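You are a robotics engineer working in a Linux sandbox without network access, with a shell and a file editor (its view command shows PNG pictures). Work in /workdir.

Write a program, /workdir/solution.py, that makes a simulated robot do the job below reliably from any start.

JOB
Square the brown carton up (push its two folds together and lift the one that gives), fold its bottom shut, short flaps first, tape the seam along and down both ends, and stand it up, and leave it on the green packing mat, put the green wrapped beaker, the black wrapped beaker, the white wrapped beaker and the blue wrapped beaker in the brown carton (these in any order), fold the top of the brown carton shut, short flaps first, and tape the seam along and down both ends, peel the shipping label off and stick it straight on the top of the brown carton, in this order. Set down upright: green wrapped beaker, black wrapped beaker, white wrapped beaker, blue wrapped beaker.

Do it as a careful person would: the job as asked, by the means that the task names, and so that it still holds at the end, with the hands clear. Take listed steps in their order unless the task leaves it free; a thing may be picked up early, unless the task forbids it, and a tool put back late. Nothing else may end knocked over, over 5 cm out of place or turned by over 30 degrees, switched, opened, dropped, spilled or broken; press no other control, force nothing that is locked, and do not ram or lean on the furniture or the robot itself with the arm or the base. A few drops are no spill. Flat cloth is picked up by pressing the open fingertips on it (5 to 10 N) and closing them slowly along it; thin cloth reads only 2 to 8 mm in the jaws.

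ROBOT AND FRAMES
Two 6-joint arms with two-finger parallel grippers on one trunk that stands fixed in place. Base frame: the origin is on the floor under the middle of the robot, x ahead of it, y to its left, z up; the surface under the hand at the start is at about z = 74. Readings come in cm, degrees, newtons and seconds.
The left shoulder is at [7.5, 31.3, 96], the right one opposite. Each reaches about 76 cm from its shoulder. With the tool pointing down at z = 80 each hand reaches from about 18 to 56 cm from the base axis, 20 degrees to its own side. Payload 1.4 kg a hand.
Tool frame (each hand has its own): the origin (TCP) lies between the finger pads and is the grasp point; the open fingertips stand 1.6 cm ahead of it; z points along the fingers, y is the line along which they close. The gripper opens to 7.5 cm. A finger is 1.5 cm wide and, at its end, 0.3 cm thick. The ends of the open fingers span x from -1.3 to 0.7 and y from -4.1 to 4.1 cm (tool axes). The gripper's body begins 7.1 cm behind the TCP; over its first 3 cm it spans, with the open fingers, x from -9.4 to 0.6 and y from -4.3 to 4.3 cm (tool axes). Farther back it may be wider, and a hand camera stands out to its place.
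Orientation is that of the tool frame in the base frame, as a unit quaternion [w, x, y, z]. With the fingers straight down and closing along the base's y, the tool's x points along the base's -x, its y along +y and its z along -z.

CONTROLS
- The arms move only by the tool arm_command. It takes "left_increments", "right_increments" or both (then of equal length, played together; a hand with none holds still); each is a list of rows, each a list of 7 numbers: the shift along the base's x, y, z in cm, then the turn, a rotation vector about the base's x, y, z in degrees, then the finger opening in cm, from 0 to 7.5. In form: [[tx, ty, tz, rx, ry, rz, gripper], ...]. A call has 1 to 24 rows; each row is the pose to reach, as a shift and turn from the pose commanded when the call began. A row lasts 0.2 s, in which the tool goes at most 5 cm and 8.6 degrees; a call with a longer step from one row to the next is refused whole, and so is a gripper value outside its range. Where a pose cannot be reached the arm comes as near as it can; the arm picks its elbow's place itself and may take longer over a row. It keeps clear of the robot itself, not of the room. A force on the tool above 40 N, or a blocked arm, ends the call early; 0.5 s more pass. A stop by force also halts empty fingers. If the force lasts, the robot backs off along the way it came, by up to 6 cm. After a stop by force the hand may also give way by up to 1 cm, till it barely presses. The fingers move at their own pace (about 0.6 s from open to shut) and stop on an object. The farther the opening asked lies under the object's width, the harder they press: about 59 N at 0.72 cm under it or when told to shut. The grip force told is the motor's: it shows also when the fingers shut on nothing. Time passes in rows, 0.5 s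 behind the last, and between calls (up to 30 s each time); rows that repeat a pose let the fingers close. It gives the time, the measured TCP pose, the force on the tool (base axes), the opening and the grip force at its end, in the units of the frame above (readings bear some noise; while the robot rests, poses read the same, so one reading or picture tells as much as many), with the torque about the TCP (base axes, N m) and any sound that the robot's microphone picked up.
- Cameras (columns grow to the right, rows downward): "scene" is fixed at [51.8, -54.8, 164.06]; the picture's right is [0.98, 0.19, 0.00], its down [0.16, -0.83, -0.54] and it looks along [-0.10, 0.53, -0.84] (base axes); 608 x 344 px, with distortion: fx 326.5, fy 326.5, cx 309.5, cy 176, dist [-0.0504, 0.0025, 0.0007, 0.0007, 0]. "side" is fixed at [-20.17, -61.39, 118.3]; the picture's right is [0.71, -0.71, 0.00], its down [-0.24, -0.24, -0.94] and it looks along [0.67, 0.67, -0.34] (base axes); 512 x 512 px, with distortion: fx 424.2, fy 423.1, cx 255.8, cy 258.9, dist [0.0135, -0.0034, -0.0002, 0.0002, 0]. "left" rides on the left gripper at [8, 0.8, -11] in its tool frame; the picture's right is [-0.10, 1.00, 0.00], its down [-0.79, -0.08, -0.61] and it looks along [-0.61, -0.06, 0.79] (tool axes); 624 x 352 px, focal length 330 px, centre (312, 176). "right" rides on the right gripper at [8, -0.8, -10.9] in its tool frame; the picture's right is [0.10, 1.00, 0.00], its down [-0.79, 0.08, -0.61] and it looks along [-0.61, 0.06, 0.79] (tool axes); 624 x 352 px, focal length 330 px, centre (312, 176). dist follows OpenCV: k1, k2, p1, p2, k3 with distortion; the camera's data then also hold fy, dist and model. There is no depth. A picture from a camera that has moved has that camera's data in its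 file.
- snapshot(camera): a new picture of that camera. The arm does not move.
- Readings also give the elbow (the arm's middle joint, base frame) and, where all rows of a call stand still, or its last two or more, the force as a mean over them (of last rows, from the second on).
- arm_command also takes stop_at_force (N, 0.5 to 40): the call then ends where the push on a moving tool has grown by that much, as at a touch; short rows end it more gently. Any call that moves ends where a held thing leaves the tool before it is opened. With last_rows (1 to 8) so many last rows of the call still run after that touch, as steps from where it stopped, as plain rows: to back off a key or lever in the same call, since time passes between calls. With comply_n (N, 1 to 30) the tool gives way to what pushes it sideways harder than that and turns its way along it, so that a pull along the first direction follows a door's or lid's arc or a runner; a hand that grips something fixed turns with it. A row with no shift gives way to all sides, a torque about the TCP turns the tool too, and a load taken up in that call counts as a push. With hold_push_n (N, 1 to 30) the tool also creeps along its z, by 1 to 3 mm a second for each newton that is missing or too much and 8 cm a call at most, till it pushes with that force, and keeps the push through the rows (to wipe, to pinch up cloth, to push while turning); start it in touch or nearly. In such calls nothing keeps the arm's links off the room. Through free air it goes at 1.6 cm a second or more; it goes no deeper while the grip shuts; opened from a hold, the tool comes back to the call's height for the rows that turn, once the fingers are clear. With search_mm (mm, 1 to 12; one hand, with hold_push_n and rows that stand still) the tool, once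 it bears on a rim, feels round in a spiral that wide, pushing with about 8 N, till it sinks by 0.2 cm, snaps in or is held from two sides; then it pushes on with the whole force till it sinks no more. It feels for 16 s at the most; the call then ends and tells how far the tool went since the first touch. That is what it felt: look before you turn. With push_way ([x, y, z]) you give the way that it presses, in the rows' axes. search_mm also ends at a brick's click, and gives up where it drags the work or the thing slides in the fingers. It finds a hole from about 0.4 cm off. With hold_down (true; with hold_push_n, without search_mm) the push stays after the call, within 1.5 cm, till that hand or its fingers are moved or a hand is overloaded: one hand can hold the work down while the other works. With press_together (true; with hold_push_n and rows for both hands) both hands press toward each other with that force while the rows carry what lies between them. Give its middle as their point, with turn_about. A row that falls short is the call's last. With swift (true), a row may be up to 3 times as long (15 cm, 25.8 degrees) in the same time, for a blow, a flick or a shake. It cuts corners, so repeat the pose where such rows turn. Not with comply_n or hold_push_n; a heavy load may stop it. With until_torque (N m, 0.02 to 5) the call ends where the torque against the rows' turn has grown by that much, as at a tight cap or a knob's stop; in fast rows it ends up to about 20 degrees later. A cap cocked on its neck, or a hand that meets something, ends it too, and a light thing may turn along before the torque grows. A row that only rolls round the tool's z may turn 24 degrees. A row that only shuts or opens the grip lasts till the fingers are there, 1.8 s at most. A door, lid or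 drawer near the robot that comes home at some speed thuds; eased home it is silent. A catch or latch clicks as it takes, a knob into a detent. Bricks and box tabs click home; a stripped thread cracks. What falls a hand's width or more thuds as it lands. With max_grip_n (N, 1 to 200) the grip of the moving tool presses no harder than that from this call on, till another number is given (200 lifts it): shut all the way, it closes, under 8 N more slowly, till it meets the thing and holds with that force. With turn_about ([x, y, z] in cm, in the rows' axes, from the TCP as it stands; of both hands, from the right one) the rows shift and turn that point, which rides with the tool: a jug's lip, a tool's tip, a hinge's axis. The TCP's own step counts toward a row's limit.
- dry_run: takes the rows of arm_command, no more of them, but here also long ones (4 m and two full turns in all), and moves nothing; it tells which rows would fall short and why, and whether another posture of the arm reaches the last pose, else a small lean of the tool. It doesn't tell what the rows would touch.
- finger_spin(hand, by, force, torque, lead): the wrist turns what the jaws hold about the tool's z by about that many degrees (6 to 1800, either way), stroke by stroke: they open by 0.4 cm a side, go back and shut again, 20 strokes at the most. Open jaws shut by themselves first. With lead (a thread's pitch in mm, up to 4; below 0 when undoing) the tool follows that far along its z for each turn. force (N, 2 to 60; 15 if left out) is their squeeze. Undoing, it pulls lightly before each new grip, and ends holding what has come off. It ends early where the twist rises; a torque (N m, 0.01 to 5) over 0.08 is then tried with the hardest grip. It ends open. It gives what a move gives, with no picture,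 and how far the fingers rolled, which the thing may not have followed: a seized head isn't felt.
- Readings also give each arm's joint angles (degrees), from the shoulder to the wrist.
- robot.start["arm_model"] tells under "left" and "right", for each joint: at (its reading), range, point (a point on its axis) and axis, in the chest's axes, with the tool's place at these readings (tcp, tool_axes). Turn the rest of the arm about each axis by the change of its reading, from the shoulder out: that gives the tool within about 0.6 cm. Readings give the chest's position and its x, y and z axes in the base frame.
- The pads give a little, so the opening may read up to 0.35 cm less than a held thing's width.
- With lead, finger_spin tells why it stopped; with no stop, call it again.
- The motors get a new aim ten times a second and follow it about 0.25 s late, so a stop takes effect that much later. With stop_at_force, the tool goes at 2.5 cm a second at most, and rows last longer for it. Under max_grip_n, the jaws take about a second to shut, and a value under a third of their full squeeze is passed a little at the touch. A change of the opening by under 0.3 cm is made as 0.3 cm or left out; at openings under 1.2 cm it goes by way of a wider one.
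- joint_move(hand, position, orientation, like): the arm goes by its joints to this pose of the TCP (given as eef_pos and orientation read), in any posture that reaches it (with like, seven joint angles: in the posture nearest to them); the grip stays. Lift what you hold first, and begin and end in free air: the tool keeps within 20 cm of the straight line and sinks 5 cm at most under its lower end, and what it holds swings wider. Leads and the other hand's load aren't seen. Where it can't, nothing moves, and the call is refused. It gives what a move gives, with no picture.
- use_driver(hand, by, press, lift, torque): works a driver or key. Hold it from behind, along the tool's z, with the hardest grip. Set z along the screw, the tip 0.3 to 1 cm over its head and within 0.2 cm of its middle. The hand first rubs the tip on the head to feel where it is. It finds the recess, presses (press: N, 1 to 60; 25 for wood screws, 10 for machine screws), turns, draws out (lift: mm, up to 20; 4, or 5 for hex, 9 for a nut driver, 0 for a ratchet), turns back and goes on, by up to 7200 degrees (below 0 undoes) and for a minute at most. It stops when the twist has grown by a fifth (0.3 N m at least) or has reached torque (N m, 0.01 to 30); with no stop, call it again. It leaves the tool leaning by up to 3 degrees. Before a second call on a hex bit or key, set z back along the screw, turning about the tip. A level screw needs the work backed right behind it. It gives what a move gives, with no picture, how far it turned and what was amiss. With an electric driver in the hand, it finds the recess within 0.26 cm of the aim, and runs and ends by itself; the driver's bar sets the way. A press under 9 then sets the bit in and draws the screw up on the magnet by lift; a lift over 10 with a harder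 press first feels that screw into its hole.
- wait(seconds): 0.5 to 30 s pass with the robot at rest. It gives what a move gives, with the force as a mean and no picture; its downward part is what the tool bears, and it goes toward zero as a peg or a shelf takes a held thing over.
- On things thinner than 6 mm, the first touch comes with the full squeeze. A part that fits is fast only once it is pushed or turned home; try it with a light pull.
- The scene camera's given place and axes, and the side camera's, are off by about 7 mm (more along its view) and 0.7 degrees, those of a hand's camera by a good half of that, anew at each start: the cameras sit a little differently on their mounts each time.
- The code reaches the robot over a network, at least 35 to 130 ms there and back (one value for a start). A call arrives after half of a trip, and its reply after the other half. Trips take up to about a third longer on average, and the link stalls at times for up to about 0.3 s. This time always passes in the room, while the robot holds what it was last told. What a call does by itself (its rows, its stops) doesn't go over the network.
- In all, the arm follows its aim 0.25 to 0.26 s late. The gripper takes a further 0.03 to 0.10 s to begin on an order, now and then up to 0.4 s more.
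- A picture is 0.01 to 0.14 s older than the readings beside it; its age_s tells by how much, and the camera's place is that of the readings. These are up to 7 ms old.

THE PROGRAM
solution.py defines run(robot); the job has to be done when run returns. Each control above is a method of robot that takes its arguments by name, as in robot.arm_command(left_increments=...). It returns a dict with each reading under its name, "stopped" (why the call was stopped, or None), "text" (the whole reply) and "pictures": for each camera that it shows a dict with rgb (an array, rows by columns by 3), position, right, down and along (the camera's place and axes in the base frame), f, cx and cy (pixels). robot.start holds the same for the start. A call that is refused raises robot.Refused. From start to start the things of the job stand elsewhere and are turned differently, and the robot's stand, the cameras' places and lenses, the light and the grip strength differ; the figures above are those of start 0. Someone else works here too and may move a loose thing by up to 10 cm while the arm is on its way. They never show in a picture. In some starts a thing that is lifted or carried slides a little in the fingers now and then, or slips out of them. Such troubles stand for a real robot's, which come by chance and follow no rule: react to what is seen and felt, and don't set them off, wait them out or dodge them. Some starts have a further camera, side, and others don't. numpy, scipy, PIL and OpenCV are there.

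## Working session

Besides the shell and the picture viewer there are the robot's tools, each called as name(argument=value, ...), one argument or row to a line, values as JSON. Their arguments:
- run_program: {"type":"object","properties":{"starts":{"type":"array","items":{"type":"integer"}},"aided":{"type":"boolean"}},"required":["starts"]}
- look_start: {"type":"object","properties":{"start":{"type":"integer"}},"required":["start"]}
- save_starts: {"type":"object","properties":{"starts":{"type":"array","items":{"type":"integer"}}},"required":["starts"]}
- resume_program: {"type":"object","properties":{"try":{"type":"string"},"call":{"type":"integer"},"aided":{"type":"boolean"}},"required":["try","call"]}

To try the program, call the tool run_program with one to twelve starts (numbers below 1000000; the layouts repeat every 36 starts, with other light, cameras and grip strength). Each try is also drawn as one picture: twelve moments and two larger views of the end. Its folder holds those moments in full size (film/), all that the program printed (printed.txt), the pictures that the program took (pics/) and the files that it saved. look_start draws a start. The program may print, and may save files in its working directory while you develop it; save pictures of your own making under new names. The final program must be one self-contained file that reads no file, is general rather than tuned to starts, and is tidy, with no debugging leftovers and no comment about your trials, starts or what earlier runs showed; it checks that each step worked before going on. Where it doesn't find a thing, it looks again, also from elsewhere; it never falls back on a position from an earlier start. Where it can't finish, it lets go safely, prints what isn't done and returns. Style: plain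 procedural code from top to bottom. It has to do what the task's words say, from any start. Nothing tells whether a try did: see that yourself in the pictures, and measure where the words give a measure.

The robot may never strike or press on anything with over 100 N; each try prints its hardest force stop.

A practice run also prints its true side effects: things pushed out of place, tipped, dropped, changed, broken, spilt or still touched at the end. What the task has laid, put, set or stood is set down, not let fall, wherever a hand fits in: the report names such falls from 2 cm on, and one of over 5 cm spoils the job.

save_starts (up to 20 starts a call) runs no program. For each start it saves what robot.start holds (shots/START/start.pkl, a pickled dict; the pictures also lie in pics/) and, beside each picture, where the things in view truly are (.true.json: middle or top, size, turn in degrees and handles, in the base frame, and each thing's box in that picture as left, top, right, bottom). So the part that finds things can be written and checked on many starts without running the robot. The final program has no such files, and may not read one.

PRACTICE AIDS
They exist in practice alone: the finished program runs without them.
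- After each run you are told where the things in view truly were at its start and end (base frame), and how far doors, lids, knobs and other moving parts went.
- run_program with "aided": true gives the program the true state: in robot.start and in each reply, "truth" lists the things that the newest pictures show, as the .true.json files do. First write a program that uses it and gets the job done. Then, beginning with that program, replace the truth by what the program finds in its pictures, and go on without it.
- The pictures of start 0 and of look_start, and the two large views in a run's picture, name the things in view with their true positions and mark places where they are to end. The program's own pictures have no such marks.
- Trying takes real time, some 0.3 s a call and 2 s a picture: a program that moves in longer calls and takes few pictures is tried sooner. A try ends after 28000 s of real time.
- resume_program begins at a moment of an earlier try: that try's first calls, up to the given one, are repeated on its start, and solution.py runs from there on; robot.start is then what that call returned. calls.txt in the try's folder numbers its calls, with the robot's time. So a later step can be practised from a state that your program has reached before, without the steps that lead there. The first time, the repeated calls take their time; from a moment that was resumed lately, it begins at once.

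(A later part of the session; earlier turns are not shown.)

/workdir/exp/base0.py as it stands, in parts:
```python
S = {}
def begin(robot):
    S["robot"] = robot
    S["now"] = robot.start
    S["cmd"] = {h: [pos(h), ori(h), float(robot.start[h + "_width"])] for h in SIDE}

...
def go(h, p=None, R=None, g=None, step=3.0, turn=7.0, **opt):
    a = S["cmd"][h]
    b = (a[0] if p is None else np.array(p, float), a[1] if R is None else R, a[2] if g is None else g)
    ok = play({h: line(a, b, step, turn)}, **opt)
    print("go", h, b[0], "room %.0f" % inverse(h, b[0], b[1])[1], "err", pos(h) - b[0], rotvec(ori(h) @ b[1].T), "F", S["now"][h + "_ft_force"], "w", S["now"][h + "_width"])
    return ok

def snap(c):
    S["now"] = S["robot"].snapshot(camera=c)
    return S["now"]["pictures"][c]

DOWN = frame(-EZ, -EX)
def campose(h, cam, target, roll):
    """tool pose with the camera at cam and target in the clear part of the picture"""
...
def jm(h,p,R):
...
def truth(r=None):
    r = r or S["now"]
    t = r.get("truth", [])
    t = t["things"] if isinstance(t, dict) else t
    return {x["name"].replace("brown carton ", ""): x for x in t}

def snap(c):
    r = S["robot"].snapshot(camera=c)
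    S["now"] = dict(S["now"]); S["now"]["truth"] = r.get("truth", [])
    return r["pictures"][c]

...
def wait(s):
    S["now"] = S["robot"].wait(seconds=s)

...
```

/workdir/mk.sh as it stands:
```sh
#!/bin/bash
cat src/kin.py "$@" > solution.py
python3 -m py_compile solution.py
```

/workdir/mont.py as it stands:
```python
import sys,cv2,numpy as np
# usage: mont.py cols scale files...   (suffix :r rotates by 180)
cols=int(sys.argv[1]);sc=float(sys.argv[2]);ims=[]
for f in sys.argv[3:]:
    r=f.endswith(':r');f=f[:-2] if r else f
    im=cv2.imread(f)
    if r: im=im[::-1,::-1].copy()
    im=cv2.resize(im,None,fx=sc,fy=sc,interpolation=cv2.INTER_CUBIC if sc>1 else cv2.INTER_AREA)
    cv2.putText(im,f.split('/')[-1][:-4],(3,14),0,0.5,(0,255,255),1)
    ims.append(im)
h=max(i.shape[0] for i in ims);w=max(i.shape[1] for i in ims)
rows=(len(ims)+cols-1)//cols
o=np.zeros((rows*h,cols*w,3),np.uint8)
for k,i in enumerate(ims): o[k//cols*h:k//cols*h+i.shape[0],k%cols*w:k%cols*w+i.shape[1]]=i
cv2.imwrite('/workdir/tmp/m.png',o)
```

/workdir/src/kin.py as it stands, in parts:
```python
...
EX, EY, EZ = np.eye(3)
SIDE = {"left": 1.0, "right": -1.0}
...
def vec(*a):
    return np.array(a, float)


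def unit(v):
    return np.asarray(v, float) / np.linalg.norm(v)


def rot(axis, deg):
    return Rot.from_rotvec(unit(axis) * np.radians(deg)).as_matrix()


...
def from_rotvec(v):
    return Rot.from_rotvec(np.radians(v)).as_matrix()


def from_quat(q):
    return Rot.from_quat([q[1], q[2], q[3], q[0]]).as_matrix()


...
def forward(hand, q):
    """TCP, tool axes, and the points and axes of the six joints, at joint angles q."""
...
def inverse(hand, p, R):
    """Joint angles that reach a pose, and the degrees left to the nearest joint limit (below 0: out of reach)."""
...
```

```bash
cd /workdir; cat > last.sh <<'E'
#!/bin/bash
ls -dt /workdir/runs/*/ | head -${1:-1} | tail -1
E
chmod +x last.sh; D=$(./last.sh); head -22 $D/printed.txt | cut -c1-200; ls $D/pics | grep png | tr '\n' ' '; python3 mont.py 3 1 $(ls $D/pics/*.png | sed -n '5,12p')
```

```text
  S  l p[44.82 13.75 87.69] e[-0.01  0.29  0.23] F[-1.5, 1.0, 0.4] w0.0 | r p[ 47.04 -30.75  87.82] e[-0.11  0.09  0.36] F[-2.4, 1.5, -0.5] w0.0
  S  l p[45.39 13.52 77.87] e[0.56 0.06 0.41] F[-0.3, 0.6, -0.1] w0.0 | r p[ 47.26 -30.93  78.13] e[ 0.11 -0.09  0.67] F[0.1, 0.1, -0.3] w0.0
  S down l p[45.24 13.55 77.21] e[0.41 0.09 0.35] F[0.2, 0.6, -1.1] w0.0 | r p[ 47.29 -30.93  77.42] e[ 0.14 -0.09  0.56] F[0.1, 0.1, 0.4] w0.0
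  S down l p[45.24 13.5  76.73] e[0.41 0.04 0.47] F[0.1, -0.1, 0.2] w0.0 | r p[ 47.35 -30.89  76.91] e[ 0.2  -0.05  0.65] F[1.4, -0.5, -0.2] w0.0
  S down l p[45.21 13.52 76.15] e[0.38 0.06 0.49] F[1.0, 0.3, 1.2] w0.0 | r p[ 47.29 -30.88  76.22] e[ 0.14 -0.04  0.56] F[-3.1, 1.2, 2.0] w0.0
  S down l p[45.25 13.49 76.06] e[0.42 0.03 1.  ] F[-0.7, 1.2, 4.2] w0.0 | r p[ 47.41 -30.83  76.18] e[0.26 0.01 1.12] F[-2.8, 1.9, 3.6] w0.0
  S down l p[45.23 13.51 76.  ] e[0.4  0.05 1.54] F[-1.2, 2.3, 5.6] w0.0 | r p[ 47.4  -30.79  76.19] e[0.25 0.05 1.73] F[-4.0, 1.1, 4.9] w0.0
  S in l p[45.22 13.37 76.07] e[0.35 0.6  1.61] F[-1.8, 4.2, 4.6] w0.0 | r p[ 47.35 -29.87  75.86] e[0.24 0.08 1.4 ] F[-1.3, 0.3, 6.4] w0.0
  T  t=9.9 [45.6, -1.2, 74.4] -87.0 0 bb=0 bw=178 lb=0 lt=0 lw=2 rb=-0 rw=2
  S in l p[45.25 13.24 76.1 ] e[0.35 1.17 1.64] F[-0.8, 6.2, 6.0] w0.0 | r p[ 47.5  -29.66  75.79] e[ 0.44 -0.61  1.33] F[-0.2, -1.7, 5.3] w0.0
  T  t=10.7 [45.6, -1.2, 74.4] -87.0 0 bb=0 bw=178 lb=0 lt=0 lw=2 rb=-0 rw=2
  S in l p[45.35 12.96 76.08] e[0.41 1.59 1.62] F[-1.4, 8.2, 7.2] w0.0 | r p[ 47.73 -29.08  75.67] e[ 0.72 -0.93  1.21] F[0.7, -2.4, 2.3] w0.0
  T  t=11.5 [45.6, -1.2, 74.4] -87.0 0 bt=0 bw=178 lb=0 lt=0 lw=2 rb=-0 rw=2
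  S in l p[45.59 12.37 76.08] e[0.61 1.7  1.62] F[-1.3, 7.2, 7.7] w0.0 | r p[ 47.79 -28.68  75.63] e[ 0.82 -1.43  1.17] F[1.0, -5.8, 5.3] w0.0
  T  t=12.3 [45.6, -1.2, 74.4] -87.0 0 bt=0 bw=178 lb=0 lt=0 lw=2 rb=-0 rw=2
  S 10 l p[45.59 12.34 76.08] e[0.61 1.67 1.62] F[-1.9, 7.5, 7.8] w0.0 | r p[ 46.91 -26.96  76.4 ] e[-0.03 -0.24 -0.83] F[2.2, -1.2, -1.1] w0.0
  T  t=13.7 [45.5, -0.6, 74.5] -88.0 1 bb=0 bt=0 bw=178 lb=0 lt=0 lw=2 rb=-0 rw=2
  S 20 l p[45.59 12.32 76.08] e[0.61 1.65 1.62] F[-2.0, 7.3, 8.6] w0.0 | r p[ 46.86 -26.31  78.7 ] e[-0.04 -0.26 -0.72] F[1.0, 0.2, 0.1] w0.0
  T  t=14.7 [45.4, 0.1, 74.4] -88.0 0 bb=0 bw=178 ft=0 lb=0 lt=0 lw=2 rb=-0 rw=2
  S 30 l p[45.57 12.32 76.09] e[0.59 1.65 1.63] F[-2.1, 8.8, 7.7] w0.0 | r p[ 46.84 -25.15  80.78] e[-0.   -0.21 -0.68] F[1.7, -0.2, 0.4] w0.0
  T  t=15.7 [45.4, 0.1, 74.4] -88.0 0 bb=0 bt=0 bw=178 lb=0 lt=0 lw=2 rb=-0 rw=2
  S 40 l p[45.58 12.29 76.09] e[0.6  1.62 1.63] F[-0.7, 7.2, 7.7] w0.0 | r p[ 46.7  -23.76  82.81] e[-0.07 -0.31 -0.79] F[2.6, -0.8, -2.1] w0.0
000_left.png 000_right.png 000_scene.png 000_side.png 009_scene.png 010_side.png 011_left.png 012_right.png 017_scene.png 018_side.png 019_left.png 020_right.png 024_scene.png 025_side.png 029_scene.png 030_side.png 034_scene.png 035_side.png 038_scene.png 039_side.png 051_scene.png 052_side.png 
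```

View /workdir/tmp/m.png

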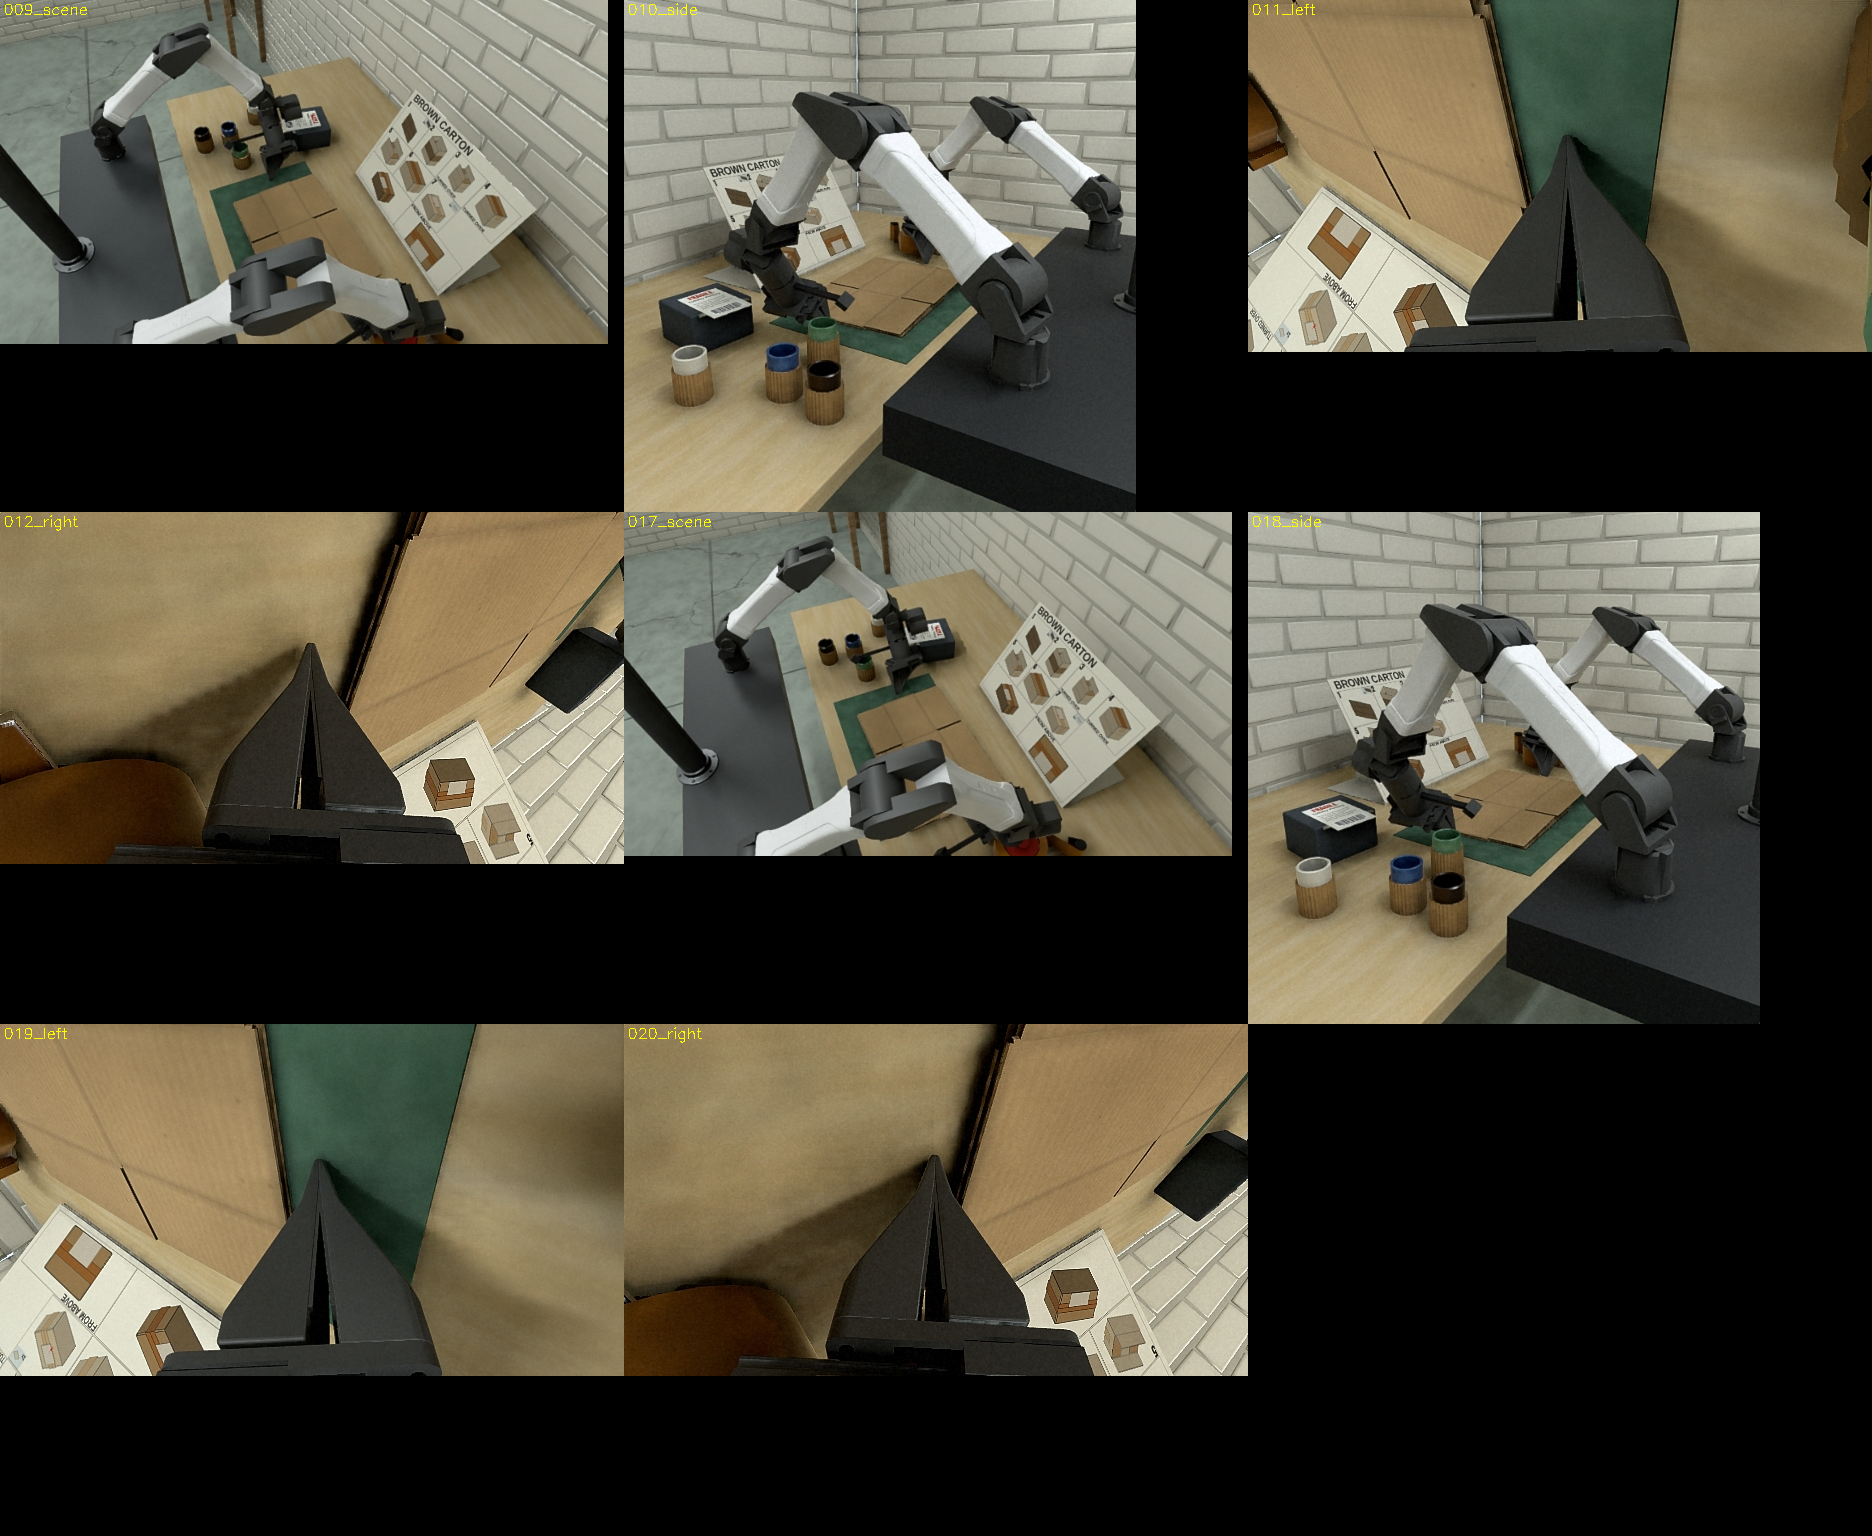

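```bash
cd /workdir
cat > exp/e3.py <<'E'
import pickle
def run(robot):
    begin(robot)
    T=truth(); M=np.array(T["green packing mat"]["top"])
    rng=np.random.default_rng(1)
    data=[]
    for h,o in (("right","left"),("left","right")):
        s=SIDE[h]
        go(o,(25,-45*s,100),DOWN@np.eye(3),0) if h=="right" else jm(o,vec(25,-45*s,102),rot(EY,-15)@DOWN)
        go(h,g=7.5)
        n=0
        while n<26:
            tgt=M+vec(rng.uniform(-12,14),rng.uniform(-18,18),0)
            cam=vec(rng.uniform(18,52),M[1]+s*rng.uniform(-12,40),rng.uniform(94,122))
            d=unit(tgt-cam)
            if d[2]>-0.5: continue
            p,R=campose(h,cam,tgt,rot(d,rng.uniform(0,360))@np.cross(d,vec(0.3,1,0.1)))
            q,room=inverse(h,p,R)
            if room<6 or p[2]<88 or p[0]>M[0]+10 or p[0]<24: continue
            if jm(h,p,R):
                wait(0.5)
                pic=snap(h)
                d=dict(hand=h,pic=pic,now={k:v for k,v in S["now"].items() if k not in("pictures","text","truth")},cmd=inverse(h,p,R)[0])
                if n%3==0: d["scene"]=snap("scene")
                data.append(d);n+=1
    pickle.dump(dict(data=data,truth=T,start=robot.start),open("calib.pkl","wb"))
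    print(" "*2500)
E
./mk.sh exp/base0.py exp/e3.py
```

```text
(no output)
```

run_program(
  starts=[1,25,13],
  aided=true,
)

```text
start 1: the program ran to its end; ended at 146 s after 178 calls; force stops 0; side effects: none; picture: runs/006_start1/film.png
truly, at the start (base frame, cm): brown carton middle [45.6, -1.2, 74.4], turned -87.0 degrees; green packing mat top [42.5, -5.0, 74.2], turned -90.0 degrees; green wrapped beaker middle [39.5, 22.9, 77.6], turned 113.0 degrees; brown carton inside top [41.1, -1.4, 82.0], turned -87.0 degrees; black wrapped beaker middle [30.7, 34.4, 77.6], turned -84.0 degrees; white wrapped beaker middle [49.7, 40.9, 77.6], turned -169.0 degrees; blue wrapped beaker middle [38.9, 33.4, 77.6], turned 131.0 degrees; shipping label middle [60.2, 26.6, 81.5], turned -99.0 degrees; brown carton left bottom flap middle [37.0, 2.0, 75.0], turned to 0.0 degrees (shut 90.0, open 0.0); brown carton front bottom flap middle [36.7, -1.6, 74.4], turned to 0.0 degrees (shut 90.0, open 0.0); brown carton left wall middle [45.4, 2.3, 75.0], turned to 2.0 degrees (shut 90.0, open 0.0); brown carton back bottom flap middle [37.4, -16.5, 75.3], turned to 0.0 degrees (shut 90.0, open 0.0); brown carton back wall middle [46.3, -16.1, 75.3], turned to 178.0 degrees (shut 90.0, open 0.0); brown carton left top flap middle [53.9, 2.7, 75.0], turned to 0.0 degrees (shut 90.0, open 0.0); brown carton front top flap middle [54.5, -0.8, 74.4], turned to 0.0 degrees (shut 90.0, open 0.0); brown carton right wall middle [46.5, -19.7, 74.6], turned to 2.0 degrees (shut 90.0, open 0.0)
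truly, at the end (base frame, cm): brown carton middle [45.6, -1.2, 74.4], turned -87.0 degrees; green packing mat top [42.5, -5.0, 74.2], turned -90.0 degrees; green wrapped beaker middle [39.5, 22.9, 77.6], turned 113.0 degrees; brown carton inside top [41.1, -1.4, 82.0], turned -87.0 degrees; black wrapped beaker middle [30.7, 34.4, 77.6], turned -84.0 degrees; white wrapped beaker middle [49.7, 40.9, 77.6], turned -169.0 degrees; blue wrapped beaker middle [38.9, 33.4, 77.6], turned 131.0 degrees; shipping label middle [60.2, 26.6, 81.5], turned -99.0 degrees; brown carton left bottom flap middle [37.0, 2.0, 75.0], turned to 0.0 degrees (shut 90.0, open 0.0); brown carton front bottom flap middle [36.7, -1.6, 74.4], turned to 0.0 degrees (shut 90.0, open 0.0); brown carton left wall middle [45.4, 2.3, 75.0], turned to 2.0 degrees (shut 90.0, open 0.0); brown carton back bottom flap middle [37.4, -16.5, 75.3], turned to 0.0 degrees (shut 90.0, open 0.0); brown carton left top flap middle [53.9, 2.7, 75.0], turned to 0.0 degrees (shut 90.0, open 0.0); brown carton front top flap middle [54.5, -0.8, 74.4], turned to 0.0 degrees (shut 90.0, open 0.0); brown carton back wall middle [46.3, -16.1, 75.3], turned to 178.0 degrees (shut 90.0, open 0.0); brown carton right bottom flap middle [38.0, -20.0, 74.6], turned to -0.0 degrees (shut 90.0, open 0.0)
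truly, parts that move: brown carton left bottom flap turns from 90 (shut) to 0 (open) degrees: 0 at the start, 0 to 0 on the way, 0 at the end; brown carton front bottom flap turns from 90 (shut) to 0 (open) degrees: 0 at the start, 0 to 0 on the way, 0 at the end; brown carton left wall turns from 90 (shut) to 0 (open) degrees: 2 at the start, 2 to 2 on the way, 2 at the end; brown carton back bottom flap turns from 90 (shut) to 0 (open) degrees: 0 at the start, 0 to 0 on the way, 0 at the end; brown carton back wall turns from 90 (shut) to 0 (open) degrees: 178 at the start, 178 to 178 on the way, 178 at the end; brown carton left top flap turns from 90 (shut) to 0 (open) degrees: 0 at the start, 0 to 0 on the way, 0 at the end; brown carton front top flap turns from 90 (shut) to 0 (open) degrees: 0 at the start, 0 to 0 on the way, 0 at the end; brown carton right wall turns from 90 (shut) to 0 (open) degrees: 2 at the start, 2 to 2 on the way, 2 at the end

start 25: the program ran to its end; ended at 148 s after 178 calls; force stops 0; side effects: none; picture: runs/006_start25/film.png
truly, at the start (base frame, cm): brown carton middle [38.2, -5.4, 74.4], turned -90.0 degrees; green packing mat top [42.5, -10.0, 74.2], turned -90.0 degrees; green wrapped beaker middle [35.4, 17.0, 77.6], turned -63.0 degrees; brown carton inside top [33.7, -5.3, 82.0], turned -90.0 degrees; black wrapped beaker middle [23.9, 23.3, 77.6], turned -130.0 degrees; white wrapped beaker middle [34.0, 34.1, 77.6], turned -84.0 degrees; blue wrapped beaker middle [37.4, 25.9, 77.6], turned 71.0 degrees; shipping label middle [50.3, 26.3, 81.5], turned -52.0 degrees; brown carton left bottom flap middle [29.7, -1.8, 75.0], turned to 0.0 degrees (shut 90.0, open 0.0); brown carton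 front bottom flap middle [29.3, -5.3, 74.4], turned to 0.0 degrees (shut 90.0, open 0.0); brown carton left wall middle [38.2, -1.9, 75.0], turned to 2.0 degrees (shut 90.0, open 0.0); brown carton back bottom flap middle [29.2, -20.3, 75.3], turned to 0.0 degrees (shut 90.0, open 0.0); brown carton left top flap middle [46.7, -1.9, 75.0], turned to 0.0 degrees (shut 90.0, open 0.0); label feeder middle [52.3, 27.9, 77.7], turned -52.0 degrees; brown carton back wall middle [38.1, -20.4, 75.3], turned to 178.0 degrees (shut 90.0, open 0.0); brown carton front top flap middle [47.1, -5.4, 74.4], turned to 0.0 degrees (shut 90.0, open 0.0)
truly, at the end (base frame, cm): brown carton middle [38.2, -5.4, 74.4], turned -90.0 degrees; green packing mat top [42.5, -10.0, 74.2], turned -90.0 degrees; green wrapped beaker middle [35.4, 17.0, 77.6], turned -63.0 degrees; brown carton inside top [33.7, -5.3, 82.0], turned -90.0 degrees; black wrapped beaker middle [23.9, 23.3, 77.6], turned -130.0 degrees; white wrapped beaker middle [34.0, 34.1, 77.6], turned -84.0 degrees; blue wrapped beaker middle [37.4, 25.9, 77.6], turned 71.0 degrees; shipping label middle [50.3, 26.3, 81.5], turned -52.0 degrees; brown carton front bottom flap middle [29.3, -5.3, 74.4], turned to 0.0 degrees (shut 90.0, open 0.0); brown carton left bottom flap middle [29.7, -1.8, 75.0], turned to 0.0 degrees (shut 90.0, open 0.0); brown carton back bottom flap middle [29.2, -20.3, 75.3], turned to 0.0 degrees (shut 90.0, open 0.0); brown carton left wall middle [38.2, -1.9, 75.0], turned to 2.0 degrees (shut 90.0, open 0.0); brown carton back wall middle [38.1, -20.4, 75.3], turned to 178.0 degrees (shut 90.0, open 0.0); brown carton right wall middle [38.1, -23.9, 74.6], turned to 2.0 degrees (shut 90.0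, open 0.0); brown carton front top flap middle [47.1, -5.4, 74.4], turned to 0.0 degrees (shut 90.0, open 0.0); brown carton left top flap middle [46.7, -1.9, 75.0], turned to 0.0 degrees (shut 90.0, open 0.0)
truly, parts that move: brown carton left bottom flap turns from 90 (shut) to 0 (open) degrees: 0 at the start, 0 to 0 on the way, 0 at the end; brown carton front bottom flap turns from 90 (shut) to 0 (open) degrees: 0 at the start, 0 to 0 on the way, 0 at the end; brown carton left wall turns from 90 (shut) to 0 (open) degrees: 2 at the start, 2 to 2 on the way, 2 at the end; brown carton back bottom flap turns from 90 (shut) to 0 (open) degrees: 0 at the start, 0 to 0 on the way, 0 at the end; brown carton left top flap turns from 90 (shut) to 0 (open) degrees: 0 at the start, 0 to 0 on the way, 0 at the end; brown carton back wall turns from 90 (shut) to 0 (open) degrees: 178 at the start, 178 to 178 on the way, 178 at the end; brown carton front top flap turns from 90 (shut) to 0 (open) degrees: 0 at the start, 0 to 0 on the way, 0 at the end; brown carton back top flap turns from 90 (shut) to 0 (open) degrees: 0 at the start, 0 to 0 on the way, 0 at the end

start 13: the program ran to its end; ended at 145 s after 178 calls; force stops 0; side effects: none; picture: runs/006_start13/film.png
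truly, at the start (base frame, cm): brown carton middle [43.2, -12.7, 74.4], turned -79.0 degrees; green packing mat top [47.5, -15.0, 74.2], turned -90.0 degrees; green wrapped beaker middle [35.8, 16.1, 77.6], turned 50.0 degrees; brown carton inside top [38.9, -13.6, 82.0], turned -79.0 degrees; black wrapped beaker middle [52.0, 20.3, 77.6], turned -172.0 degrees; white wrapped beaker middle [44.3, 35.4, 77.6], turned -105.0 degrees; blue wrapped beaker middle [59.8, 29.2, 77.6], turned -137.0 degrees; shipping label middle [64.8, 15.7, 81.5], turned -80.0 degrees; brown carton left bottom flap middle [34.2, -10.9, 75.0], turned to 0.0 degrees (shut 90.0, open 0.0); brown carton front bottom flap middle [34.5, -14.4, 74.4], turned to 0.0 degrees (shut 90.0, open 0.0); brown carton left wall middle [42.6, -9.3, 75.0], turned to 2.0 degrees (shut 90.0, open 0.0); brown carton back bottom flap middle [37.4, -29.1, 75.3], turned to 0.0 degrees (shut 90.0, open 0.0); brown carton left top flap middle [50.9, -7.6, 75.0], turned to 0.0 degrees (shut 90.0, open 0.0); brown carton right bottom flap middle [38.5, -32.5, 74.6], turned to -0.0 degrees (shut 90.0, open 0.0); brown carton back wall middle [46.1, -27.4, 75.3], turned to 178.0 degrees (shut 90.0, open 0.0); brown carton front top flap middle [52.0, -11.0, 74.4], turned to 0.0 degrees (shut 90.0, open 0.0)
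truly, at the end (base frame, cm): brown carton middle [43.2, -12.7, 74.4], turned -79.0 degrees; green packing mat top [47.5, -15.0, 74.2], turned -90.0 degrees; green wrapped beaker middle [35.8, 16.1, 77.6], turned 50.0 degrees; brown carton inside top [38.9, -13.6, 82.0], turned -79.0 degrees; black wrapped beaker middle [52.0, 20.3, 77.6], turned -172.0 degrees; white wrapped beaker middle [44.3, 35.4, 77.6], turned -105.0 degrees; blue wrapped beaker middle [59.8, 29.2, 77.6], turned -137.0 degrees; shipping label middle [64.8, 15.7, 81.5], turned -80.0 degrees; brown carton right bottom flap middle [38.5, -32.5, 74.6], turned to -0.0 degrees (shut 90.0, open 0.0); brown carton back bottom flap middle [37.4, -29.1, 75.3], turned to 0.0 degrees (shut 90.0, open 0.0); brown carton right wall middle [46.8, -30.9, 74.6], turned to 2.0 degrees (shut 90.0, open 0.0); brown carton back wall middle [46.1, -27.4, 75.3], turned to 178.0 degrees (shut 90.0, open 0.0); red tape gun middle [52.0, -48.1, 76.9], turned 14.0 degrees; brown carton front bottom flap middle [34.5, -14.4, 74.4], turned to 0.0 degrees (shut 90.0, open 0.0); brown carton left bottom flap middle [34.2, -10.9, 75.0], turned to 0.0 degrees (shut 90.0, open 0.0); brown carton right top flap middle [55.1, -29.2, 74.6], turned to -0.0 degrees (shut 90.0, open 0.0)
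truly, parts that move: brown carton left bottom flap turns from 90 (shut) to 0 (open) degrees: 0 at the start, 0 to 0 on the way, 0 at the end; brown carton front bottom flap turns from 90 (shut) to 0 (open) degrees: 0 at the start, 0 to 0 on the way, 0 at the end; brown carton left wall turns from 90 (shut) to 0 (open) degrees: 2 at the start, 2 to 2 on the way, 2 at the end; brown carton back bottom flap turns from 90 (shut) to 0 (open) degrees: 0 at the start, 0 to 0 on the way, 0 at the end; brown carton left top flap turns from 90 (shut) to 0 (open) degrees: 0 at the start, 0 to 0 on the way, 0 at the end; brown carton right bottom flap turns from 90 (shut) to 0 (open) degrees: -0 at the start, -0 to -0 on the way, -0 at the end; brown carton back wall turns from 90 (shut) to 0 (open) degrees: 178 at the start, 178 to 178 on the way, 178 at the end; brown carton front top flap turns from 90 (shut) to 0 (open) degrees: 0 at the start, 0 to 0 on the way, 0 at the end
```

```bash
cd /workdir; D=runs/006_start13; ls $D; python3 mont.py 4 0.75 $(ls $D/pics/*right.png | sed -n '2,9p')  $(ls $D/pics/*left.png | sed -n '2,5p')
```

```text
calib.pkl
calls.txt
film
film.png
pics
printed.txt
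solution.py
```

View /workdir/tmp/m.png

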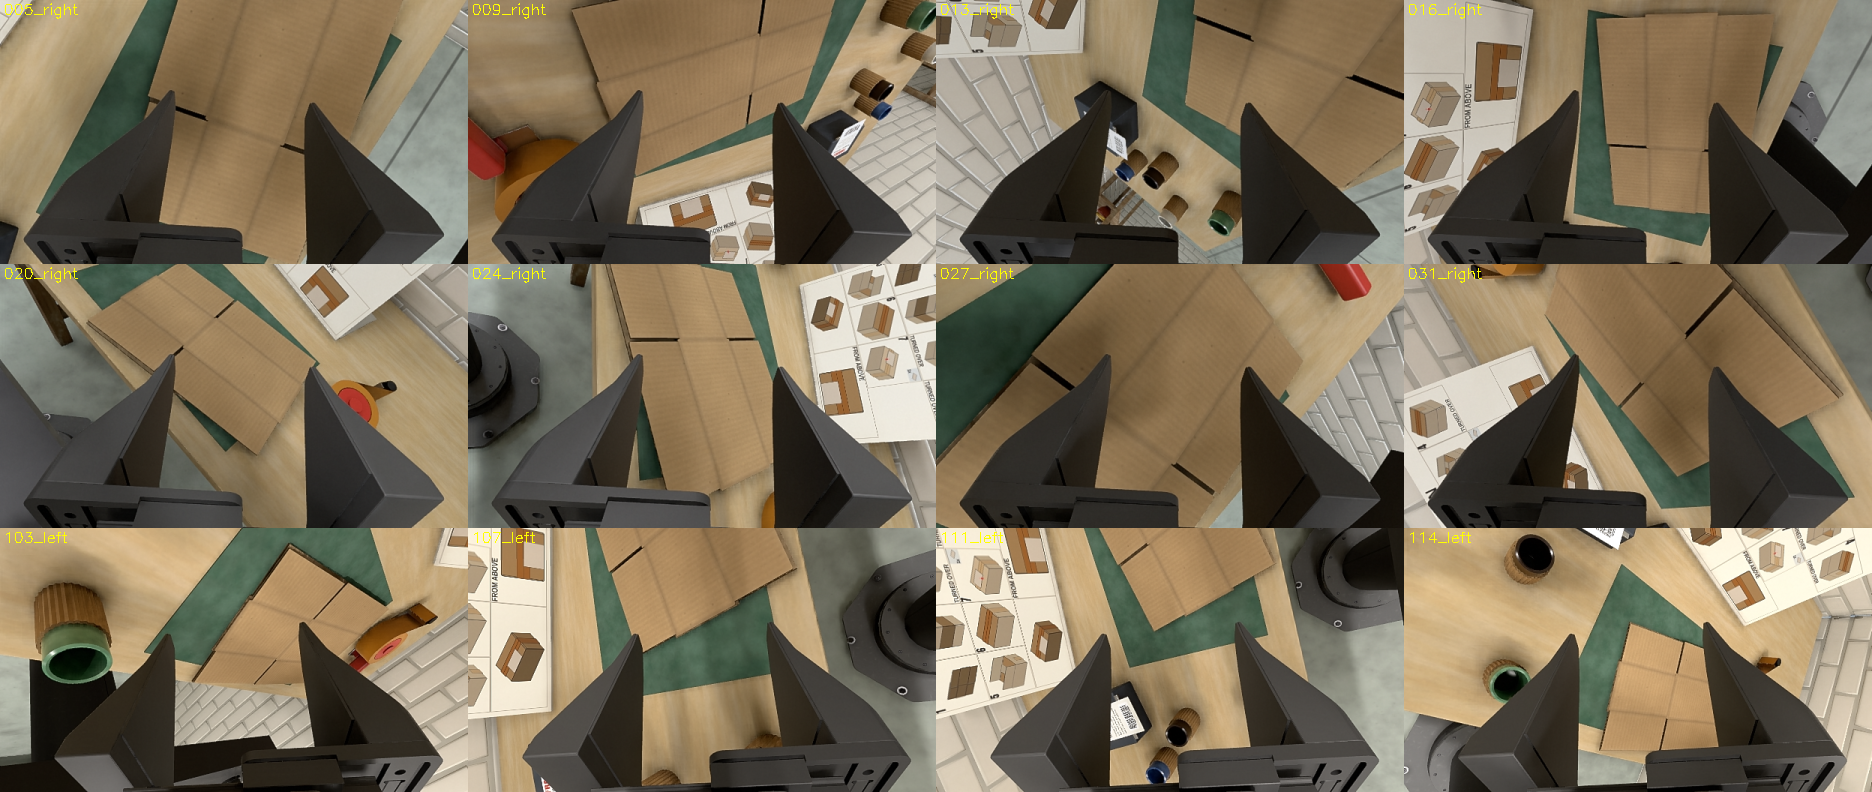

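```bash
cd /workdir; cat > tmp/cal.py <<'E'
exec(open('src/kin.py').read())
import pickle,sys
from PIL import Image
from scipy.ndimage import map_coordinates
def fk(hand,q):
    return forward(hand,q)
def green_edges(rgb):
    f=cv2.GaussianBlur(rgb.astype(np.float32),(0,0),0.8)
    g=(f[...,1]-f[...,0])/(f[...,1]+f[...,0]+20)
    m=((g>0.10)&(f[...,1]>f[...,2]*0.95)).astype(np.uint8)
    m=cv2.morphologyEx(m,cv2.MORPH_OPEN,np.ones((3,3),np.uint8))
    cs,_=cv2.findContours(m,cv2.RETR_LIST,cv2.CHAIN_APPROX_NONE)
    P=[];N=[]
    for c in cs:
        c=c[:,0].astype(float)
        if len(c)<60: continue
        t=np.roll(c,-5,0)-np.roll(c,5,0);L=np.linalg.norm(t,axis=1)
        ok=(L>9.5)&(c[:,0]>6)&(c[:,1]>6)&(c[:,0]<rgb.shape[1]-7)&(c[:,1]<rgb.shape[0]-7)
        ok&=np.arange(len(c))%4==0
        t=t[ok]/L[ok,None];P.append(c[ok]);N.append(np.c_[-t[:,1],t[:,0]])
    if not P: return np.zeros((0,2)),np.zeros((0,2))
    P=np.vstack(P);N=np.vstack(N)
    s=np.arange(-5,5.01,0.5)
    X=P[:,None]+N[:,None]*s[None,:,None]
    prof=np.stack([map_coordinates(f[...,k],[X[...,1],X[...,0]],order=1) for k in range(3)],-1)
    a,b=prof[:,:3].mean(1),prof[:,-3:].mean(1)
    ok=(b[:,0]>a[:,0]+40)&(b[:,0]>b[:,1])
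    d=np.diff(prof[...,0],axis=1);k=d.argmax(1).clip(2,d.shape[1]-3);i=np.arange(len(k))
    y0,y1,y2=d[i,k-2],d[i,k],d[i,k+2]
    off=s[k]+0.25+np.clip(0.5*(y0-y2)/(y0-2*y1+y2-1e-6),-1,1)
    return (P+N*off[:,None])[ok],N[ok]
MASS=[(1,1.2),(2,1.0)]
def gtorque(hand,q):
    p,R,P,A=forward(hand,q)
    ms=[(1,(P[1]+P[2])/2,1.47),(2,(P[2]+P[3])/2,0.98),(3,(P[3]+P[4])/2,0.47),(4,P[4]+2*R[:,2],0.4),(5,P[4]+8*R[:,2],0.7)]
    return np.array([sum(np.dot(A[j],np.cross(c-P[j],vec(0,0,-9.81*m)))/100 for l,c,m in ms if l>=j) for j in range(6)])
def load(D):
    d=pickle.load(open(D+'/calib.pkl','rb'));T=d['truth']
    M=np.array(T['green packing mat']['top']);c=T['brown carton']
    lines=[]
    cs=[M+vec(a*14.5,b*21,0) for a,b in((-1,-1),(1,-1),(1,1),(-1,1))]
    for i in range(4): lines.append((cs[i],cs[(i+1)%4],1))
    V=[]
    for e in d['data']:
        h=e['hand'];n=e['now'];p=np.array(n[h+'_eef_pos']);R=from_quat(n[h+'_orientation']);pic=e['pic']
        q=inverse(h,p,R)[0]
        Rc=np.column_stack([pic['right'],pic['down'],pic['along']])
        P,N=green_edges(pic['rgb'])
        V.append(dict(h=h,q=q,mt=R.T@(pic['position']-p),mR=R.T@Rc,P=P,N=N,pic=pic,tau=gtorque(h,q),cmd=e['cmd'],qr=np.delete(n[h+'_joint angles'],2)))
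    return V,lines,d
def cam(v,x,extra=None):
    dq=x[:6]+x[12:18]*v['tau']+x[18:24]*np.tanh(v['tau']/0.1)+x[24:30]*np.tanh((v['cmd']-v['q'])/0.1)
    if extra is not None: dq=dq+extra
    p,R,_,_=forward(v['h'],v['q']+dq)
    return p+R@(v['mt']+x[6:9]),R@from_rotvec(x[9:12])@v['mR']
def lineq(v,c,Rc,lines):
    out=[]
    for a,b,s in lines:
        n=Rc.T@np.cross(a-c,b-c);n=n/np.hypot(n[0],n[1]);out.append(n)
    return np.array(out)
def rays(v):
    return np.c_[(v['P']-[v['pic']['cx']-.5,v['pic']['cy']-.5]),np.full(len(v['P']),v['pic']['f'])]
def assoc(v,c,Rc,lines,thr):
    L=lineq(v,c,Rc,lines);r=rays(v);d=r@L.T;o=v['N']@L[:,:2].T
    w=r@Rc.T;g=c+w*((74.2-c[2])/w[:,2])[:,None]
    cost=np.abs(d)+1e3*(o<np.cos(np.radians(9 if thr<8 else 14)))
    for k,(a,b,s) in enumerate(lines):
        t=(g-a)@unit(b-a);cost[:,k]+=1e3*((t<-thr/4)|(t>np.linalg.norm(b-a)+thr/4))
    k=cost.argmin(1);ok=cost.min(1)<thr
    return r[ok],k[ok]
def fit(V,lines,sig,x=None,sched=(40,25,15,10,6,4,3)):
    x=np.zeros(30) if x is None else x.copy();free=np.nonzero(sig)[0]
    for thr in sched:
        As=[assoc(v,*cam(v,x),lines,thr) for v in V]
        def res(y):
            z=x.copy();z[free]=y
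            return np.concatenate([(lineq(v,*cam(v,z),lines)[k]*r).sum(1)/3 for v,(r,k) in zip(V,As)]+[y/sig[free]])
        s=least_squares(res,x[free],loss='soft_l1',f_scale=thr/12,max_nfev=6);x[free]=s.x
    r=res(s.x)[:-len(free)]*3
    cov=np.zeros(30);cov[free]=np.sqrt(np.diag(np.linalg.inv(s.jac.T@s.jac)))
    return x,len(r),np.sqrt(np.mean(r**2)),np.median(abs(r)),cov
if __name__=='__main__':
  for D in sys.argv[1:]:
    V0,lines,d=load(D)
    for h in SIDE:
        V=[v for v in V0 if v['h']==h]
        print(D,h,sum(len(v['P']) for v in V))
        sig=np.zeros(30);sig[:6]=3;sig[6:9]=.4;sig[9:12]=.5
        x,*o=fit(V,lines,sig);print(' off',x[:12],o[:3])
        sig[13:17]=[.2,.2,.5,.5]
        x,*o=fit(V,lines,sig,x,(12,8,5,3));print(' +flex',x[:18],o[:3])
        sig[19:24]=.5
        x,*o=fit(V,lines,sig,x,(12,8,5,3));print(' +play',x[:24],o[:3])
        sig[24:30]=.3
        x,*o=fit(V,lines,sig,x,(12,8,5,3));print(' +dir',x[:30],o[:3])
        pickle.dump(x,open(D+f'/x_{h}.pkl','wb'))
E
time python3 tmp/cal.py runs/006_start13
```

```text
runs/006_start13 left 3140
 off [-0.07  0.92 -0.58 -1.12 -1.8  -1.2  -0.39 -0.06  0.38  0.01 -0.26  0.05] [1615, np.float64(1.0986003960963429), np.float64(0.7121465710242916)]
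 +flex [-0.2  -0.03 -0.47 -1.46 -1.92 -1.19 -0.43 -0.14  0.47 -0.09 -0.25  0.06  0.    0.06  0.11 -0.12  0.16  0.  ] [1657, np.float64(1.0499880573497207), np.float64(0.7201021063210931)]
 +play [-0.21  0.05 -0.46 -1.43 -1.95 -1.27 -0.46 -0.13  0.44 -0.09 -0.18  0.05  0.    0.06  0.08  0.   -0.47  0.    0.    0.   -0.01  0.07  0.23  0.  ] [1669, np.float64(1.046661609305159), np.float64(0.6595453548109163)]
 +dir [-0.18  0.83 -1.04 -0.83 -1.89 -1.1  -0.31 -0.2   0.39 -0.14 -0.35  0.06  0.    0.03  0.01  0.14 -1.29  0.    0.    0.02 -0.02 -0.02  0.38 -0.   -0.11  0.11  0.07  0.01
 -0.08 -0.09] [1676, np.float64(0.8814389653063566), np.float64(0.5026535074690273)]
runs/006_start13 right 3617
 off [-1.35  0.23 -1.23  3.57 -0.27 -2.44  0.16 -0.63  2.63  0.02 -2.05  0.01] [1231, np.float64(1.5269194275880227), np.float64(1.160703646694138)]
 +flex [-1.16  1.09 -3.35  3.41 -0.19 -1.8  -0.94 -0.04  2.23  0.63 -0.5  -0.01  0.    0.    0.2   1.36  0.78  0.  ] [1463, np.float64(1.2857361469381903), np.float64(0.6897876051543506)]
 +play [-1.01  1.46 -3.67  3.74 -0.23 -1.9  -1.21 -0.2   2.2   0.48 -0.15  0.01  0.    0.    0.12  1.27  0.11  0.    0.    0.02 -0.02  0.17  0.41  0.  ] [1459, np.float64(1.0491786908621823), np.float64(0.6593965791037988)]
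 +dir [-1.05  1.21 -2.27  3.91 -0.27 -2.09 -1.16 -0.23  2.42  0.48 -0.26  0.01  0.    0.   -0.16  1.5   0.02  0.    0.    0.02 -0.02  0.27  0.42 -0.   -0.13  0.07  0.04 -0.06
 -0.11 -0.28] [1456, np.float64(1.07777273233638), np.float64(0.4909745617161221)]
real	0m17.930s
user	0m31.160s
sys	0m0.100s
```

```bash
cd /workdir; cat > tmp/calv.py <<'E'
import sys
D,h=sys.argv[1:3];sys.argv=sys.argv[:1]
exec(open('tmp/cal.py').read())
V0,lines,d=load(D);x=pickle.load(open(D+f'/x_{h}.pkl','rb'))
ims=[]
for v in [v for v in V0 if v['h']==h][:20]:
    im=v['pic']['rgb'][...,::-1].copy();c,Rc=cam(v,x)
    for a,b,s in lines:
        X=(np.linspace(a,b,60)-c)@Rc
        for u in X[X[:,2]>2]: cv2.circle(im,(int(u[0]/u[2]*329.8+312),int(u[1]/u[2]*329.8+176)),2,(0,0,255),-1)
    for p in v['P']: cv2.circle(im,(int(p[0]),int(p[1])),1,(0,255,255),-1)
    ims.append(cv2.resize(im,None,fx=.7,fy=.7,interpolation=cv2.INTER_AREA))
cv2.imwrite('tmp/m.png',np.vstack([np.hstack(ims[i*4:i*4+4]) for i in range(5)]))
E
python3 tmp/calv.py runs/006_start13 right; python3 tmp/cal.py runs/006_start1 runs/006_start25 | grep -v "+play"
```

```text
runs/006_start1 left 3842
 off [-0.16  0.37 -1.56  2.53  1.93 -2.31 -0.54 -0.41  2.17  0.39  0.01  0.06] [1432, np.float64(1.4738330666130146), np.float64(0.8780987910832749)]
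 +flex [-0.03  2.71 -2.    2.59  1.99 -2.23 -0.31 -0.39  1.46  0.21 -0.29  0.05  0.   -0.1  -0.15 -0.11 -2.38  0.  ] [1571, np.float64(1.4170722424259754), np.float64(0.9690474793949875)]
 +dir [-0.05  1.63 -2.26  2.47  1.98 -1.93 -0.24 -0.59  1.66 -0.02  0.06  0.03  0.   -0.12  0.04 -0.3  -1.62  0.    0.    0.02 -0.02  0.18  0.47  0.    0.08 -0.46 -0.02 -0.02
 -0.01 -0.16] [1595, np.float64(1.2513343203615448), np.float64(0.8016841425590968)]
runs/006_start1 right 3311
 off [ 1.19  0.56  2.08 -7.38 -0.87  2.35 -0.16  0.74 -1.08  1.3  -0.6  -0.02] [1144, np.float64(1.5425362659038118), np.float64(1.0891242036823905)]
 +flex [ 0.89 -4.47  3.35 -7.45 -0.98  2.29 -0.6   0.41 -0.23  0.66  0.05 -0.02  0.    0.23  0.19  0.02  2.47  0.  ] [1407, np.float64(1.3114360521194013), np.float64(0.9176409254715452)]
 +dir [ 0.79 -4.91  4.41 -7.75 -1.01  2.53 -0.61  0.6  -0.03  0.87 -0.17 -0.02  0.    0.24  0.08  0.24  3.14  0.    0.   -0.04  0.02  0.1  -0.33  0.    0.18  0.05 -0.11  0.02
  0.04  0.41] [1452, np.float64(1.1493586725168907), np.float64(0.6589753623933892)]
runs/006_start25 left 3696
 off [ 1.1   0.28  0.24 -1.97  1.49  1.92 -0.6  -0.02  0.53  0.02 -0.5  -0.  ] [1683, np.float64(1.2142397107289697), np.float64(0.6435584409564399)]
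 +flex [ 1.09 -0.82  0.46 -2.4   1.48  1.74 -0.69  0.12  0.62  0.23 -0.51 -0.04  0.    0.08  0.09  0.07 -0.19  0.  ] [1740, np.float64(1.1438426957205792), np.float64(0.5992657270294881)]
 +dir [ 1.07 -0.68  0.   -2.06  1.47  1.83 -0.58  0.2   0.65  0.29 -0.64 -0.06  0.    0.1   0.07  0.13 -0.04  0.    0.   -0.01  0.    0.15 -0.08 -0.   -0.18 -0.01  0.09  0.05
 -0.11  0.01] [1747, np.float64(0.9167314271840581), np.float64(0.532153663391739)]
runs/006_start25 right 3658
 off [ 0.81  1.41  1.35 -6.51 -1.68  1.28 -1.03  0.67  0.59  0.42 -0.49 -0.02] [1308, np.float64(1.416082865433622), np.float64(0.8957363147860169)]
 +flex [ 0.85 -4.94  1.13 -6.11 -1.36  0.99 -1.15  0.52  1.39 -0.07 -0.38 -0.01  0.    0.3   0.56  0.16  2.26  0.  ] [1609, np.float64(1.203474139716686), np.float64(0.6870977976493933)]
 +dir [ 0.83 -3.66  0.92 -5.79 -1.37  0.82 -0.76  0.45  1.23 -0.1  -0.66 -0.01  0.    0.24  0.42 -0.18  2.38  0.    0.    0.09  0.02  0.12 -0.13 -0.   -0.13 -0.08 -0.09 -0.18
 -0.1   0.3 ] [1669, np.float64(1.0834239027187693), np.float64(0.6065048434254052)]
```

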